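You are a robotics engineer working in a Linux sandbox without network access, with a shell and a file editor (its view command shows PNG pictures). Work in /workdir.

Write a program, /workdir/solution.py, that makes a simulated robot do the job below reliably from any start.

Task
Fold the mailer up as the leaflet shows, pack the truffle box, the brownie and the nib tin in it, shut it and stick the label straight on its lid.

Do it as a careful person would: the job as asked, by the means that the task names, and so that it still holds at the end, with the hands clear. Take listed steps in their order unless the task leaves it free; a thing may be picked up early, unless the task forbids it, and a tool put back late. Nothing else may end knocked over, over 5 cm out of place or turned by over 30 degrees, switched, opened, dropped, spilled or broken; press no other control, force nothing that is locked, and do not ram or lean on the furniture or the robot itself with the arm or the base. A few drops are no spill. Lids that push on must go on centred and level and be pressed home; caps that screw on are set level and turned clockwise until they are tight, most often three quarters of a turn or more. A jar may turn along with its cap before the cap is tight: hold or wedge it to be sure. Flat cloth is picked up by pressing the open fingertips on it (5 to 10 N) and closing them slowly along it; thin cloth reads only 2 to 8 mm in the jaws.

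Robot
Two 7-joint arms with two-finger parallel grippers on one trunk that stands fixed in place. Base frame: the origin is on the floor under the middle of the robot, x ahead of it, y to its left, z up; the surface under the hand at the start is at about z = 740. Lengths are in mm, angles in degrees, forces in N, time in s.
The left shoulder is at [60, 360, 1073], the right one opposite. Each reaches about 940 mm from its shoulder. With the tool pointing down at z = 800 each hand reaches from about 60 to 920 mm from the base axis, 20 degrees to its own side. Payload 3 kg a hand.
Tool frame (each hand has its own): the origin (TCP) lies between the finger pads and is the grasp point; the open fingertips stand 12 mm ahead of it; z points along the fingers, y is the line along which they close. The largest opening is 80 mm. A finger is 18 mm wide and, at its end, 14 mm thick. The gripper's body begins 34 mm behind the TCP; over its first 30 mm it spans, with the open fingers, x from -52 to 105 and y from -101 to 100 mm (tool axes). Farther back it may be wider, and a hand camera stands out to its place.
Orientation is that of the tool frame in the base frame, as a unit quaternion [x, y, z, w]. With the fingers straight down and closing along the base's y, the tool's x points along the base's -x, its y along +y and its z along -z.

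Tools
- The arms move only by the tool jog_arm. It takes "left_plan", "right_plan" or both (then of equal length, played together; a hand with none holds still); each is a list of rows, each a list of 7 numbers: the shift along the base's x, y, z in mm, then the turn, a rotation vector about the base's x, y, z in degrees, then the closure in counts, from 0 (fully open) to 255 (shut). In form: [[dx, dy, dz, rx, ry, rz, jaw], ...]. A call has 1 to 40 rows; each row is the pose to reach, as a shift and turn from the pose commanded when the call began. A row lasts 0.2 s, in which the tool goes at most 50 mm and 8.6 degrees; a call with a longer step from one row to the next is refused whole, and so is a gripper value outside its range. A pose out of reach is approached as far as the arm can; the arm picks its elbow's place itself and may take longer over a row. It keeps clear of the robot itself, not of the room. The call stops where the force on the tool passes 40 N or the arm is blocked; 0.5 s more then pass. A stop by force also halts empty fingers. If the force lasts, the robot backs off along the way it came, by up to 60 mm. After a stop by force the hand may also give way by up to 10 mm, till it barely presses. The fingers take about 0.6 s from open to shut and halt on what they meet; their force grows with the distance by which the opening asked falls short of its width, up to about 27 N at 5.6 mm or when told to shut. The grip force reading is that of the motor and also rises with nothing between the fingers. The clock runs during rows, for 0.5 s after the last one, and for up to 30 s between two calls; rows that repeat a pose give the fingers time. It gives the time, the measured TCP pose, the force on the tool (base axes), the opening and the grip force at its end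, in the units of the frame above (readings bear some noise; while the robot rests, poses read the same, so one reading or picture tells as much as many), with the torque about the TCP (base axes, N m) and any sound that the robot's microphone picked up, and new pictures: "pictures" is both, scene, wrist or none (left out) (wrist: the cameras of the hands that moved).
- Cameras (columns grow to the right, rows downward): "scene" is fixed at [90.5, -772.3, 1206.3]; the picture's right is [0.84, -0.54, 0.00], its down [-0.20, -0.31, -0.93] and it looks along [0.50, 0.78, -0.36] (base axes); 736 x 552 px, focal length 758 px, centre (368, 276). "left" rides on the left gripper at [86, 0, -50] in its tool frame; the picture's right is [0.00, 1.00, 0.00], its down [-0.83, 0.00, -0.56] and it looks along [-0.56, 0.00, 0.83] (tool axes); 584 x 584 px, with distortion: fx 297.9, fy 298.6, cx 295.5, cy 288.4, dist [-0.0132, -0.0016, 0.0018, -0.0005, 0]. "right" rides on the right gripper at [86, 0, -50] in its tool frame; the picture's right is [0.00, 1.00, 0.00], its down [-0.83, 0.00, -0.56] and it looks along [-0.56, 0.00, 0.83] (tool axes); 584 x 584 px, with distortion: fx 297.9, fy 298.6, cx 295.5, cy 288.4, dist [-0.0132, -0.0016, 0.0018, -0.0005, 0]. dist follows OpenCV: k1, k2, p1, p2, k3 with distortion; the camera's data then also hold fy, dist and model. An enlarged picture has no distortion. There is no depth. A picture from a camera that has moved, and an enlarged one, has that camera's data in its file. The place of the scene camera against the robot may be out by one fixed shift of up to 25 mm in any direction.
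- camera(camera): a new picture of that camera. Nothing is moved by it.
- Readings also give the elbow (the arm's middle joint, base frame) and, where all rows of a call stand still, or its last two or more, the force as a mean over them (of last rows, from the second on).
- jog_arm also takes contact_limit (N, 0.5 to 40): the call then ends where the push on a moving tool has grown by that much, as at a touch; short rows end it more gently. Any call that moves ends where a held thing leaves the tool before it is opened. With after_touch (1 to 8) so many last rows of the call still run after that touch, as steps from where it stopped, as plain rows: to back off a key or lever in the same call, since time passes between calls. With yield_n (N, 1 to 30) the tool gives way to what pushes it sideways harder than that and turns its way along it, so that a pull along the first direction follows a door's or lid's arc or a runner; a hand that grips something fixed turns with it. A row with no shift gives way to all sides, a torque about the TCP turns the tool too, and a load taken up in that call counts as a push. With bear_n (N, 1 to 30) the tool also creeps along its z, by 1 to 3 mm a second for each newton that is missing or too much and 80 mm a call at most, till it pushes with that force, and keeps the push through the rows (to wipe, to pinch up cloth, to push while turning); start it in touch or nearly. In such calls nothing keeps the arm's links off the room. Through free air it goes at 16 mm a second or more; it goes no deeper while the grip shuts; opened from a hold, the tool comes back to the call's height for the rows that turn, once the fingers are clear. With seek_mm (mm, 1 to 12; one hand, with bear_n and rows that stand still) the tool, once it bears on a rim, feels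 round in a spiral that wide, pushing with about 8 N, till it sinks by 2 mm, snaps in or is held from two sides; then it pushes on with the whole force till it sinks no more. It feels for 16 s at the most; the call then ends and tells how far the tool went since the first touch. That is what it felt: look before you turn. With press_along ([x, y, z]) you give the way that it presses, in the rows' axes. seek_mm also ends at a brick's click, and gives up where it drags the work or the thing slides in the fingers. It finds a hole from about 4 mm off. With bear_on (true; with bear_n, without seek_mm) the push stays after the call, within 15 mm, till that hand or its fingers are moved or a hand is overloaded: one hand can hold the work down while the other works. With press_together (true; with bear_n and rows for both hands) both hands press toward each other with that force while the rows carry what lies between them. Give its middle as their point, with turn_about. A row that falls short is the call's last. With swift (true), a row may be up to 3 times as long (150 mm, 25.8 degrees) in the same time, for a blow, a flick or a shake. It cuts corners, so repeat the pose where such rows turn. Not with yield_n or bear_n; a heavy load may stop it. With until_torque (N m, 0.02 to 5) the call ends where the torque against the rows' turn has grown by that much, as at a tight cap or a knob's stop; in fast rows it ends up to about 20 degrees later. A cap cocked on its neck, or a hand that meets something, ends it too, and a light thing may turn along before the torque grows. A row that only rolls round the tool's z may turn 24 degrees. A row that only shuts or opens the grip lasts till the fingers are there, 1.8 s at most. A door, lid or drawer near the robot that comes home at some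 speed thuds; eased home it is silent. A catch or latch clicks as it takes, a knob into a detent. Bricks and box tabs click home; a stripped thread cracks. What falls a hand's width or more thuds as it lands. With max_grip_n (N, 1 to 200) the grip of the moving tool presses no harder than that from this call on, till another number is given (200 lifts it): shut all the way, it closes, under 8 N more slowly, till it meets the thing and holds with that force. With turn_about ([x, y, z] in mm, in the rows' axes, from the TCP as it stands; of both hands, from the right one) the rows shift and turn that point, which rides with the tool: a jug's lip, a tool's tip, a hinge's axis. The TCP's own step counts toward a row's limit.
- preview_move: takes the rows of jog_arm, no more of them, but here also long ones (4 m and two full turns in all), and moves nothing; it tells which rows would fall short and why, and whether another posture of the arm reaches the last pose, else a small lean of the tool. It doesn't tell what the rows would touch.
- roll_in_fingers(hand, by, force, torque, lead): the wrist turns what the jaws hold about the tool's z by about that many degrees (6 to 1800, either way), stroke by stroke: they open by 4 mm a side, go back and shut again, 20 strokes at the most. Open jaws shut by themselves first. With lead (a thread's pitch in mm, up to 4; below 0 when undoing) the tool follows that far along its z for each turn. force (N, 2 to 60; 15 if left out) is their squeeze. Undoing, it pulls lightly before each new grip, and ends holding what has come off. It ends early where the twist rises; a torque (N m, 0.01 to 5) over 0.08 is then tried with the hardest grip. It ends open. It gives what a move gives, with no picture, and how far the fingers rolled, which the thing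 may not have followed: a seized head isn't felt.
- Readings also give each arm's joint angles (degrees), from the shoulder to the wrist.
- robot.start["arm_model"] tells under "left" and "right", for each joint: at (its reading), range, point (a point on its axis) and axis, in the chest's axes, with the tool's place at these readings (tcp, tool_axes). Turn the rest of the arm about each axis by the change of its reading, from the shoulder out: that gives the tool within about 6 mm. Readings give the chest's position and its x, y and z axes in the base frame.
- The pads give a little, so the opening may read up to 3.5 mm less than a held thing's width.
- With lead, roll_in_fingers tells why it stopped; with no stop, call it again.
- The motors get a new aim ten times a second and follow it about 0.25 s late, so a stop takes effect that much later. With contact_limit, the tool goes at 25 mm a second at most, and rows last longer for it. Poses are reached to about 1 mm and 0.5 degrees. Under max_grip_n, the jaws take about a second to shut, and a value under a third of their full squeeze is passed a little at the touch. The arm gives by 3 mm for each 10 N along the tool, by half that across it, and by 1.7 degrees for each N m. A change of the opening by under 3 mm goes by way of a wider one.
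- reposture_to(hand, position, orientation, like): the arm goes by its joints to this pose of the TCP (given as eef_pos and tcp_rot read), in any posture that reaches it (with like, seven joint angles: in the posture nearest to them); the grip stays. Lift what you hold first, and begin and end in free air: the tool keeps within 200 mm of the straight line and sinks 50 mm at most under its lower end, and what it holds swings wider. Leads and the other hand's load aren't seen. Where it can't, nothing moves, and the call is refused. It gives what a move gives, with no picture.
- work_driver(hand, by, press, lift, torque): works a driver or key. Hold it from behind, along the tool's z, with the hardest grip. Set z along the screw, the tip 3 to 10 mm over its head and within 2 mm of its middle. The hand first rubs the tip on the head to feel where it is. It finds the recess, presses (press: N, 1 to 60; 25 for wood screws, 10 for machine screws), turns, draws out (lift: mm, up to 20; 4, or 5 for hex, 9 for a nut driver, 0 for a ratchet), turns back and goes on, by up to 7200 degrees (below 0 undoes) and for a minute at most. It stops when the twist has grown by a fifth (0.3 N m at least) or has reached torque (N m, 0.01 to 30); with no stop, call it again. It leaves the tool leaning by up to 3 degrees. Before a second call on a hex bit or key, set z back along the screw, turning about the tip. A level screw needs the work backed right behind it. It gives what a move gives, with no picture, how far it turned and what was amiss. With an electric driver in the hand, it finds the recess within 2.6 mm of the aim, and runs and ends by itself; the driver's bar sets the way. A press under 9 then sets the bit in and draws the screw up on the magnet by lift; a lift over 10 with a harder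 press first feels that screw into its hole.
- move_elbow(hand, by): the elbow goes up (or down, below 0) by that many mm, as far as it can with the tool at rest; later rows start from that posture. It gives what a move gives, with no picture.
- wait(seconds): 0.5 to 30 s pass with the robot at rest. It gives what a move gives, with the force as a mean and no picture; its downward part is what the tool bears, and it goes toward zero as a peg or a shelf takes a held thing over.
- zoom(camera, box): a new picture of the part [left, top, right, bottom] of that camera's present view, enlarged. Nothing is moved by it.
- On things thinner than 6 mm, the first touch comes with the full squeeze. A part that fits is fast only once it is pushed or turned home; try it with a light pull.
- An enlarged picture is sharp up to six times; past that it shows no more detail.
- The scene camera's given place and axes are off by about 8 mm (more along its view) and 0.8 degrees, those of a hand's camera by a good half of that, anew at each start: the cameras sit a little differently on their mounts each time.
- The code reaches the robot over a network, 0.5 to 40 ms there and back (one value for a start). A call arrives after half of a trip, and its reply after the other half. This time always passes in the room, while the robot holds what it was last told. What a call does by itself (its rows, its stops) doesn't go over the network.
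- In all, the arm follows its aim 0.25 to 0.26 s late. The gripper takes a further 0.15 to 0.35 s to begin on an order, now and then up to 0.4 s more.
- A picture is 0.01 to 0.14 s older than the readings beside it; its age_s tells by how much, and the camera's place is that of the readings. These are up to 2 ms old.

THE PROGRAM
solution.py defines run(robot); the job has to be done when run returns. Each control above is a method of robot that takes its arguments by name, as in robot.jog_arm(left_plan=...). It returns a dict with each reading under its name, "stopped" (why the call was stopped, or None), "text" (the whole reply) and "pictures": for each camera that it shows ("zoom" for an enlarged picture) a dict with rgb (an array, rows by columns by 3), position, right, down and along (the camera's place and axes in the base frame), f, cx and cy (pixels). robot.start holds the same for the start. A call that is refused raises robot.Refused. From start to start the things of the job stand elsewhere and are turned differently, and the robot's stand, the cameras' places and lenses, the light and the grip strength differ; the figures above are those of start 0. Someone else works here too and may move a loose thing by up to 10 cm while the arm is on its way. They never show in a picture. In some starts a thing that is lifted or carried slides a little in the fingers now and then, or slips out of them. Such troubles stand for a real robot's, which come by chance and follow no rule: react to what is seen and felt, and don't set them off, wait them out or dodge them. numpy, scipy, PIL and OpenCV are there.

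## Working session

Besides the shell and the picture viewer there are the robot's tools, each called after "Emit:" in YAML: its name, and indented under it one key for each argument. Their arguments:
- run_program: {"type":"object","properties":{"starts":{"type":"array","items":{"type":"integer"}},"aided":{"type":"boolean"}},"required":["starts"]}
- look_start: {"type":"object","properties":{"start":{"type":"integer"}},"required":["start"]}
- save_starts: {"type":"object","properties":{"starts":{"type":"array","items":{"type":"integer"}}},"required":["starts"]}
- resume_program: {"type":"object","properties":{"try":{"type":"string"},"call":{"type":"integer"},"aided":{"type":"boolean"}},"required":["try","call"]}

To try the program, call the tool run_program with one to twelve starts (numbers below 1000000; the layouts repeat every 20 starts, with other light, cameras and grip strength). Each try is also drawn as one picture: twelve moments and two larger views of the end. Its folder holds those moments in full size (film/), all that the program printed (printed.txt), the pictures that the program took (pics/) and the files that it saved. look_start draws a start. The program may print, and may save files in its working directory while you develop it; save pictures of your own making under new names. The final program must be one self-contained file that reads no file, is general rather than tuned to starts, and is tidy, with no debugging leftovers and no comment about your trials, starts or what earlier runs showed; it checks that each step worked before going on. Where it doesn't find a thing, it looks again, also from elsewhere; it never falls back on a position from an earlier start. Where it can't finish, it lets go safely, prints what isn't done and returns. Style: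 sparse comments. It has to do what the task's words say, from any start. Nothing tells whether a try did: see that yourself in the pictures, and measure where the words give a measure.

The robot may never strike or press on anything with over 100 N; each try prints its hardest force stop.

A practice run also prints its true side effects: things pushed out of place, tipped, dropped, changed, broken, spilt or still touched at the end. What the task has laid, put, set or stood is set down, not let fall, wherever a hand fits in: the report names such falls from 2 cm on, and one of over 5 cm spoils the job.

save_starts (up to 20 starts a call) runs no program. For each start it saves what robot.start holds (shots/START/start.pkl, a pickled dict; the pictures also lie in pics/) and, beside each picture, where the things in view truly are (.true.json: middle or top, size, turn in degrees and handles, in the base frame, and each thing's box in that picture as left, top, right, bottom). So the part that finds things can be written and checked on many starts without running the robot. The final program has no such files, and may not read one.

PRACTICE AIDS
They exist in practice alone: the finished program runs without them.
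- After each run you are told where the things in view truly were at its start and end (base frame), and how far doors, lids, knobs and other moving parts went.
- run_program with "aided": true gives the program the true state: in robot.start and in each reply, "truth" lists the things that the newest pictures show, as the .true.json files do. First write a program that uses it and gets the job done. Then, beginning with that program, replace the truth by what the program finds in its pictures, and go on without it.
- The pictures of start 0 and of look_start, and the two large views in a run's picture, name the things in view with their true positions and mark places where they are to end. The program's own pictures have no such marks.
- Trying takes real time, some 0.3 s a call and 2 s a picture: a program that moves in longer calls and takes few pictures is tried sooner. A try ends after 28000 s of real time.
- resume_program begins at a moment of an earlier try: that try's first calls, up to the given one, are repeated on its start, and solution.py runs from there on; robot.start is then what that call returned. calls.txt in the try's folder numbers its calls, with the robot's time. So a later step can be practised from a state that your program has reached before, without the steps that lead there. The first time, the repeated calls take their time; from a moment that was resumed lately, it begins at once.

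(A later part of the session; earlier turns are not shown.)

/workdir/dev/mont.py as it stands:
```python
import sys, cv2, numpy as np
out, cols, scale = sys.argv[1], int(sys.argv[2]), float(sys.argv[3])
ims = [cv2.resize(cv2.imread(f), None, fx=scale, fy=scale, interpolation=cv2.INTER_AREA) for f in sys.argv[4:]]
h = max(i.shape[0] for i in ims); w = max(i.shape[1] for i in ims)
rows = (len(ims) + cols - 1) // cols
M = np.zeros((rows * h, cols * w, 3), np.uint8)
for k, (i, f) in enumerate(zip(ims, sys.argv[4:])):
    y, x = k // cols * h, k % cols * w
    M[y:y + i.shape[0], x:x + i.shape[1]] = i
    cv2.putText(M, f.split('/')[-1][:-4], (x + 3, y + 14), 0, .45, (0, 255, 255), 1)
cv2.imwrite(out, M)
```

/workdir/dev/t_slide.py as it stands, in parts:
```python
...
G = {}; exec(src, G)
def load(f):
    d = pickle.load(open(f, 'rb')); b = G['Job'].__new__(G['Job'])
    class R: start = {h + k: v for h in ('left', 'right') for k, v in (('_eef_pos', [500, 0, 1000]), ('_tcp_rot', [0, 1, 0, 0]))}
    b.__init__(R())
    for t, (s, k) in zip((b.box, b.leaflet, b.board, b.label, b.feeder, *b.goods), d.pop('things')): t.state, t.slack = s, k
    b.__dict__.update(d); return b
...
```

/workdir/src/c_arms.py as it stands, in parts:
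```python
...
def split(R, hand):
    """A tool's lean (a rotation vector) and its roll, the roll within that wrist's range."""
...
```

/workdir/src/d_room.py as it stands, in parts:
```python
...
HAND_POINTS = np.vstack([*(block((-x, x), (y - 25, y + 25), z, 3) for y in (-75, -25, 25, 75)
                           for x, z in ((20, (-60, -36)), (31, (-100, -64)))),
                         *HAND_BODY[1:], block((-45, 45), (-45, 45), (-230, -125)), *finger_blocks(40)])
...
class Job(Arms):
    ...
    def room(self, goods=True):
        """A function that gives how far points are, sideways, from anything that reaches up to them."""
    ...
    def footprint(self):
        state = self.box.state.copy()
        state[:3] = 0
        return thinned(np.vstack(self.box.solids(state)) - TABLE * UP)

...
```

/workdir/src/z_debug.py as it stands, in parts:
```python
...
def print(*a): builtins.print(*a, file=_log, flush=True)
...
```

```bash
cd /workdir; ./mk; cd dev; (N=a FAST=1 python3 mock2.py 0 1 2 3 4 5 6 7 8 9 > /tmp/a.txt 2>&1 &  N=b FAST=1 python3 mock2.py 10 11 12 13 14 15 16 17 18 19 > /tmp/b.txt 2>&1; wait); grep -E 'layout|shun|Troub' /tmp/a.txt /tmp/b.txt -h | paste -sd' ' | sed 's/--- /\n/g; s/  */ /g'; cat mock.py | head -50
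```

```text
layout 0 place [460 48 0] edge 232 card 112 hand (28, 6) reach 371 481 shun 11 
layout 1 place [434 108 -5] edge 182 card 161 hand (25, 6) reach 331 488 shun 54 
layout 2 place [448 12 0] edge 232 card 91 hand (28, 7) reach 360 465 shun 6 
layout 3 place [450 60 0] edge 282 card 103 hand (24, 7) reach 363 475 shun 4 
layout 4 place [464 12 5] edge 332 card 103 hand (25, 7) reach 346 506 shun -1 
layout 5 place [390 0 5] edge 282 card 102 hand (17, 7) reach 284 438 shun -5 
layout 6 place [462 72 5] edge 282 card 99 hand (24, 7) reach 355 514 shun -2 
layout 7 place [454 -24 0] edge 382 card 87 hand (31, 7) reach 365 472 shun -4 
layout 8 place [474 72 0] edge 282 card 126 hand (24, 7) reach 385 499 shun 34 
layout 9 place [426 48 -10] edge 282 card 51 hand (20, 7) reach 288 500 shun -15 
layout 10 place [400 144 0] edge 232 card 99 hand (25, 7) reach 340 457 shun -3 
layout 11 place [504 12 0] edge 432 card 235 hand (62, 7) reach 409 516 shun 135 
layout 12 place [352 48 0] edge 232 card 107 hand (26, 7) reach 280 386 shun -7 
layout 13 place [390 36 0] edge 282 card 93 hand (32, 7) reach 311 417 shun 1 
layout 14 place [414 72 -5] edge 282 card 119 hand (25, 7) reach 307 464 shun -3 
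layout 15 place [416 84 -10] edge 332 card 113 hand (25, 7) reach 288 494 shun 1 
layout 16 place [390 0 0] edge 282 card 104 hand (24, 7) reach 311 412 shun -9 
layout 17 place [462 84 0] edge 282 card 100 hand (25, 6) reach 376 491 shun -4 
layout 18 place [464 60 0] edge 332 card 148 hand (26, 7) reach 375 487 shun 45 
layout 19 place [466 12 0] edge 382 card 224 hand (52, 7) reach 376 482 shun 99
"""dry run: python3 mock.py [start]; checks step limits, reach, hand/hand and hand/table gaps"""
import sys, json, glob, pickle, os, numpy as np
from scipy.spatial.transform import Rotation as Rot
from scipy.spatial import cKDTree
import kin
def boxpts(x, y, z, d=9):
    g = [np.linspace(a, b, max(2, int(abs(b - a) / d) + 1)) for a, b in (x, y, z)]
    P = np.stack(np.meshgrid(*g, indexing='ij'), -1); m = np.ones(P.shape[:3], bool); m[1:-1, 1:-1, 1:-1] = False
    return P[m]
BODY = np.vstack([boxpts((-20, 20), (-85, 85), (-60, -34)), boxpts((-20, 20), (-100, 100), (-60, -41)), boxpts((-31, 31), (-100, 100), (-100, -64)), boxpts((-52, -29), (-20, 20), (-110, -43)), boxpts((73, 110), (-15, 15), (-82, -44)), boxpts((-42, 42), (-42, 42), (-260, -100), 14)])
class Robot:
    class Refused(Exception): pass
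    def __init__(s, k):
        s.start = pickle.load(open(f'/workdir/shots/{k}/start.pkl', 'rb')); T = {}
        for f in glob.glob(f'/workdir/shots/{k}/pics/*.true.json'):
            for t in json.load(open(f))['things']: T[t['name']] = t
        for n in ('left lid wing', 'right lid wing', 'left inner wall', 'right inner wall'): T.setdefault('mailer ' + n, dict(name='mailer ' + n, centre=[0, 0, 0]))
        s.T = T; s.start['mock'] = 1; s.start['truth'] = list(T.values()); s.r = dict(s.start); s.r['left_mean force'] = s.r['right_mean force'] = [0, 0, 0]; s.n = 0
        s.q = {h: s.r[h + '_joint angles'] for h in ('left', 'right')}; s.on = {}
    def pose(s, h): return np.array(s.r[h + '_eef_pos']), Rot.from_quat(s.r[h + '_tcp_rot'])
    def out(s, t=0.): s.n += 1; s.r = dict(s.r, stopped=None, text='', clock=s.r['clock'] + t); return s.r
    def jog_arm(s, **k):
        s.r = dict(s.r); p0 = {h: s.pose(h) for h in s.q}; notes = {}
        plans = {h: k[h + '_plan'] for h in s.q if h + '_plan' in k}; n = len(next(iter(plans.values()))); assert 1 <= n <= 40
        for i in range(n):
            for h, rows in plans.items():
                a = np.array(rows[i]); p, R = p0[h][0] + a[:3], Rot.from_rotvec(np.radians(a[3:6])) * p0[h][1]; q, Q = s.pose(h)
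                d = np.degrees((R * Q.inv()).as_rotvec()); lim = 24 if np.linalg.norm(np.cross(d, R.as_matrix()[:, 2])) < .05 else 8.6
                f = 3 if k.get('swift') else 1
                assert np.linalg.norm(p - q) <= 50 * f and np.linalg.norm(d) <= lim * f and 0 <= a[6] <= 255, (s.n + 1, i, p - q, d)
                s.r[h + '_eef_pos'] = list(p); s.r[h + '_tcp_rot'] = list(R.as_quat()); s.r[h + '_grip_width'] = max(2.7, 80 * (1 - a[6] / 255))
                s.r[h + '_contact_force'] = list(-k['bear_n'] * np.array(k.get('press_along', R.as_matrix()[:, 2]))) if 'bear_n' in k else [0, 0, 0]
                if i % 3 == 2 or i == n - 1:
                    s.q[h], e, m, _ = kin.ik(h, p, R.as_matrix(), s.q[h], 25)
                    if e > 2: s.q[h], e, m, _ = kin.ik(h, p, R.as_matrix(), [*kin.AM[h]['at'][:6], s.q[h][6]], 80)
                    if e > 2: notes[h[0] + ' reach'] = f'{e:.0f} {p.round()} {s.q[h].round()}'
            W = [s.pose(h)[1].apply(BODY) + s.pose(h)[0] for h in s.q]
            g = cKDTree(W[0]).query(W[1], distance_upper_bound=30)[0].min()
            if g < 12: notes['hands'] = min(int(g), notes.get('hands', 99))
            z = min(w[:, 2].min() for w in W) - 740
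            if z < 6: notes['table'] = min(int(z), notes.get('table', 99))
        if notes: print(s.n + 1, notes)
        return s.out(.2 * n + .5)
    def reposture_to(s, hand, position, orientation, like=None):
        s.r = dict(s.r); s.r[hand + '_eef_pos'] = position; s.r[hand + '_tcp_rot'] = orientation; s.q[hand] = like or s.q[hand]; return s.out(3)
    def camera(s, **k): return s.out()
    def zoom(s, **k): return s.out()
    def wait(s, seconds): return s.out(seconds)
if __name__ == '__main__':
    for k in sys.argv[1:] or ['19']:
```

```bash
cd /workdir; cat > dev/t_place.py <<'E'
from t_slide import *
b = load('/workdir/runs/052_start149/s249.pkl')
for t in (b.box, b.leaflet, b.board, b.label, b.feeder, *b.goods): print(t.name, t.state[:4])
b.box.state[:3] = 471, 101, 0
F = G['packing_place'](b); print(F.origin, F.yaw)
import json, glob
for f in glob.glob('/workdir/shots/9/pics/*.true.json'):
    print([(t['name'], t['centre'], t.get('yaw')) for t in json.load(open(f))['things'] if not t['name'].startswith('mailer ')])
E
cd dev; python3 t_place.py; cd ..; head -20 runs/052_start149/log.txt | cut -c1-200
```

```text
mailer [ 377. -240.  -20.   -0.]
leaflet [764. -34. -17.   0.]
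board [514. 308.  13.  -0.]
label [ 517. -383.   15.   74.]
feeder [ 559. -372.   15.    0.]
brownie [515. 307. -73.  12.]
truffle box [432. 288. -76.  12.]
nib tin [595. 327.  30.  12.]
[ 377. -240.  740.] -20.0
[('mailer', [471.0, 13.0, 742.0], -110.0), ('truffle box', [433.0, 288.0, 770.0], 14.0), ('brownie', [515.0, 308.0, 761.0], 17.0), ('nib tin', [595.0, 327.0, 763.0], 104.0), ('label', [517.0, -383.0, 815.0], -75.0), ('small beech board', [515.0, 308.0, 746.0], 104.0)]
[('mailer', [471.0, 13.0, 742.0], -110.0), ('truffle box', [433.0, 288.0, 770.0], 14.0), ('brownie', [515.0, 308.0, 761.0], 17.0), ('nib tin', [595.0, 327.0, 763.0], 104.0), ('label', [517.0, -383.0, 815.0], -75.0), ('small beech board', [515.0, 308.0, 746.0], 104.0)]
[('mailer', [471.0, 13.0, 742.0], -110.0), ('truffle box', [433.0, 288.0, 770.0], 14.0), ('brownie', [515.0, 308.0, 761.0], 17.0), ('nib tin', [595.0, 327.0, 763.0], 104.0), ('label', [517.0, -383.0, 815.0], -75.0), ('small beech board', [515.0, 308.0, 746.0], 104.0)]
=== find the things call 0 t=0
[1] views_from+1 l r
 fit mailer find+5 0.60/374 [467. 12. -20.] err[-4.3 -0.9 -0.3] !!ERR
[4] views_from+1 l r
[7] views_from+1 l r
[10] views_from+1 l r
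 fit mailer survey+12 0.87/1854 [470. 13. -20.] err[-0.6 0.2 -0. ]
 fit brownie find+5 0.82/175 [515. 307. -73.] err[0.2 -1. -0.4]
 fit truffle box find+5 0.89/176 [432. 288. -76.] err[-1. -0.1 0. ]
 fit nib tin find+5 0.69/72 [595. 327. 30.] err[-0.1 0.4 0. ]
 fit board find+5 0.68/520 [514. 308. 13.] err[-1.1 -0.1 -0.5]
 fit leaflet find_leaflet+9 0.81/102 [764. -34. -17.]
 fit label find+5 0.80/83 [517. -383. 15.] err[0.1 0.3 -0. ]
=== square up the mailer call 12 t=17
   place [365 -36   0] edge 281 card 16 hand (23, 4) reach 296 577
[13] slide+26 l r
 fit mailer slide+28 0.84/406 [471. 12. -20.] err[0.1 -0.7 0. ]
[16] slide+30 l r
[17] slide+31 lF=[-3 1 8] rF=[-2 0 6]
[18] slide+37 lF=[1 -3 11] rF=[-1 -3 8] maile[378 -29 741 -2 0]
```

```bash
cd /workdir; cat >> dev/t_place.py <<'E'
SIDE, sideways, Frame, stretch, HP, vec = (G[k] for k in 'SIDE sideways Frame stretch HAND_POINTS vec'.split())
tools = [(h, (u, v * s, z), sideways(h, lean)) for h, s in SIDE.items() for u, v, z, lean in ((-5, 107, 73, 84), (-5, 187, 100, 84), (116, 162, 92, 78), (116, 128, 92, 78), (58, 90, 92, 78))]
g = b.room(False)
for pose in ((426, 48, -10), (413, 48, -10), (413, 24, -10), (401, 24, -5), (389, 0, 0), (389, 24, 0), (377, 0, 0), (377, -240, -20)):
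    F = Frame(*pose); P = vec(*pose)[None]
    print(pose, 'card', g(b.footprint(), P), [int(g(HP @ R.T + vec(*p), P)[0]) for h, p, R in tools], [int(stretch(h, F(*p), F.R @ R[:, 2])) for h, p, R in tools], min(int(np.linalg.norm(F(u, v, 0)[:2] - t.state[:2])) for t in b.goods for u, v in G['CORNERS']))
E
cd dev; python3 t_place.py | tail -8
```

```text
(426, 48, -10) card [55.] [-54, 307, 183, 178, 228, 86, 77, 17, 47, 107] [400, 409, 500, 493, 436, 333, 288, 390, 401, 373] 133
(413, 48, -10) card [58.] [-52, 319, 195, 188, 240, 100, 81, 20, 51, 109] [388, 397, 488, 481, 424, 323, 278, 379, 390, 362] 128
(413, 24, -10) card [82.] [-36, 311, 187, 181, 232, 96, 60, -4, 28, 87] [389, 393, 487, 482, 426, 315, 276, 376, 385, 354] 150
(401, 24, -5) card [85.] [-30, 349, 219, 210, 260, 77, 56, 4, 35, 91] [356, 353, 448, 445, 394, 323, 292, 393, 400, 362] 136
(389, 0, 0) card [108.] [-8, 374, 245, 235, 275, 60, 38, -12, 20, 73] [328, 311, 409, 411, 366, 328, 311, 409, 411, 366] 150
(389, 24, 0) card [84.] [-24, 381, 253, 242, 283, 61, 60, 12, 43, 96] [325, 314, 409, 409, 362, 333, 310, 410, 414, 372] 126
(377, 0, 0) card [108.] [-4, 385, 257, 246, 286, 72, 43, -11, 23, 77] [318, 301, 398, 400, 356, 318, 301, 398, 400, 356] 149
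(377, -240, -20) card [76.] [173, 219, 100, 102, 124, 87, 149, 42, 23, 26] [494, 467, 577, 584, 543, 280, 300, 369, 359, 302] 419
```

```bash
cd /workdir; for s in 153 156; do sed -n '/=== stick/,$p' runs/052_start$s/log.txt | cut -c1-210; done; ls runs/052_start156/o3[3-9]* runs/052_start156/o4*; ls runs/052_start153/o4*
```

```text
=== stick the label on call 397 t=656
[398] peel_label+4 r
 fit label peel_label+6 0.98/54 [527. -389. 15.] err[1.6 0.9 -0.1]
[400] peel_label+15 r
[401] peel_label+16 r
[402] peel_label+17 rF=[-6 3 25] label[525 -389 822 15 0]
[403] peel_label+19 r label[449 -411 820 20 41]
[404] peel_label+20 r label[429 -414 877 20 40]
[405] stick_label+6 l
 fit mailer stick_label+7 0.77/232 [383. 29. -0.] err[-2.1 -1.1 -0.1] Lid=129/91
[407] stick_label+17 r label[383 17 853 5 39]
 fit mailer stick_label+18 0.74/235 [383. 29. -0.] err[-2.2 -1.4 -0.2] Lid=128/91
[409] stick_label+19 l r label[382 15 835 5 41]
[410] stick_label+20 l r label[382 17 824 3 31]
[411] stick_label+21 lF=[-2 0 2] label[381 16 824 3 44]
[412] stick_label+24 lF=[-4 0 10] r label[380 11 816 1 20]
[413] stick_label+26 lF=[-3 1 9]
[414] stick_label+27 r label[379 10 802 1 1]
[415] stick_label+28 r
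[416] stick_label+29 l
=== press the label down call 416 t=700
[417] smooth_label+2 l r
 fit mailer smooth_label+3 0.93/507 [386. 29. -0.] err[1.1 -1.3 -0.4] Lid=127/91
 fit label smooth_label+7 1.00/108 [380. 9. 2.] err[0.5 -1. 0.5] z1.1 tilt-2/2
[422] smooth_label+11 l
[423] smooth_label+12 lF=[-1 2 4]
[424] smooth_label+13 l
[425] smooth_label+11 l
[426] smooth_label+12 lF=[-1 2 6]
[427] smooth_label+13 l
[428] smooth_label+11 l
[429] smooth_label+12 lF=[-2 2 6]
[430] smooth_label+13 l
[431] smooth_label+11 l
[432] smooth_label+12 lF=[-1 3 6]
[433] smooth_label+13 l
[434] smooth_label+14 l
Done.
END t=722 bro[ 5  2 12]-2 tru[ 4 45 21]-1 nib[  3 -38  14]80 lab[ -6 -20  62]1 Lid=91 Tuc=88 lInn=90 rInn=90
=== stick the label on call 334 t=557
[335] peel_label+4 r
 fit label peel_label+6 0.98/54 [600. -338. 3.] err[2.5 1. 0.4]
[337] peel_label+15 r
[338] peel_label+16 r
[339] peel_label+17 rF=[-5 3 19] label[597 -338 822 3 0]
[340] peel_label+19 r label[517 -344 819 10 41]
[341] peel_label+20 r label[497 -344 876 9 40]
[342] stick_label+6 l
 fit mailer stick_label+7 0.74/234 [388. 6. -0.] err[-1.4 -2.3 -0.3] Lid=130/91
[344] stick_label+17 r label[387 -5 852 6 38]
 fit mailer stick_label+18 0.74/258 [388. 5. -0.] err[-1.3 -2.6 -0.5] Lid=128/91
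[346] stick_label+19 l r label[387 -7 834 6 41]
[347] stick_label+20 l r label[387 -7 824 4 32]
[348] stick_label+21 lF=[-2 -2 1] label[385 -8 824 3 42]
[349] stick_label+24 lF=[-1 0 6] r label[383 -14 817 3 10]
[350] stick_label+26 lF=[-2 2 9]
[351] stick_label+27 r label[382 -15 803 4 1]
[352] stick_label+28 r
[353] stick_label+29 l
=== press the label down call 353 t=601
[354] smooth_label+2 l r
 fit mailer smooth_label+3 0.82/466 [392. 7. -1.] err[2.5 -0.1 -0.6] Lid=125/91
 fit label smooth_label+7 0.90/108 [385. -16. 4.] err[3.1 -1.2 -0.1] z1.1 tilt-2/2
[359] smooth_label+11 l
[360] smooth_label+12 lF=[-1 2 5]
[361] smooth_label+13 l
[362] smooth_label+11 l
[363] smooth_label+12 lF=[-1 1 5]
[364] smooth_label+13 l
[365] smooth_label+11 l
[366] smooth_label+12 lF=[-1 2 5]
[367] smooth_label+13 l
[368] smooth_label+11 l
[369] smooth_label+12 lF=[1 1 4]
[370] smooth_label+13 l
[371] smooth_label+14 l
Done.
END t=623 bro[ 2  1 12]0 tru[ 2 41 21]0 nib[  1 -39  14]-3 lab[ -6 -23  62]4 Lid=91 Tuc=88 lInn=90 rInn=91
runs/052_start156/o333_l_mai.jpg
runs/052_start156/o334_r_mai.jpg
runs/052_start156/o336_r_lab.jpg
runs/052_start156/o343_l_mai.jpg
runs/052_start156/o345_l_mai.jpg
runs/052_start156/o355_l_mai.jpg
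runs/052_start156/o356_r_mai.jpg
runs/052_start156/o357_l_lab.jpg
runs/052_start156/o358_r_lab.jpg
runs/052_start153/o406_l_mai.jpg
runs/052_start153/o408_l_mai.jpg
runs/052_start153/o418_l_mai.jpg
runs/052_start153/o419_r_mai.jpg
runs/052_start153/o420_l_lab.jpg
runs/052_start153/o421_r_lab.jpgls: cannot access 'runs/052_start156/o4*': No such file or directory
```

```bash
cd /workdir; python3 dev/mont.py /tmp/m.png 3 0.8 runs/052_start156/o343_l_mai.jpg runs/052_start156/o345_l_mai.jpg runs/052_start156/o357_l_lab.jpg runs/052_start153/o406_l_mai.jpg runs/052_start153/o408_l_mai.jpg runs/052_start153/o421_r_lab.jpg
```

```text
(no output)
```

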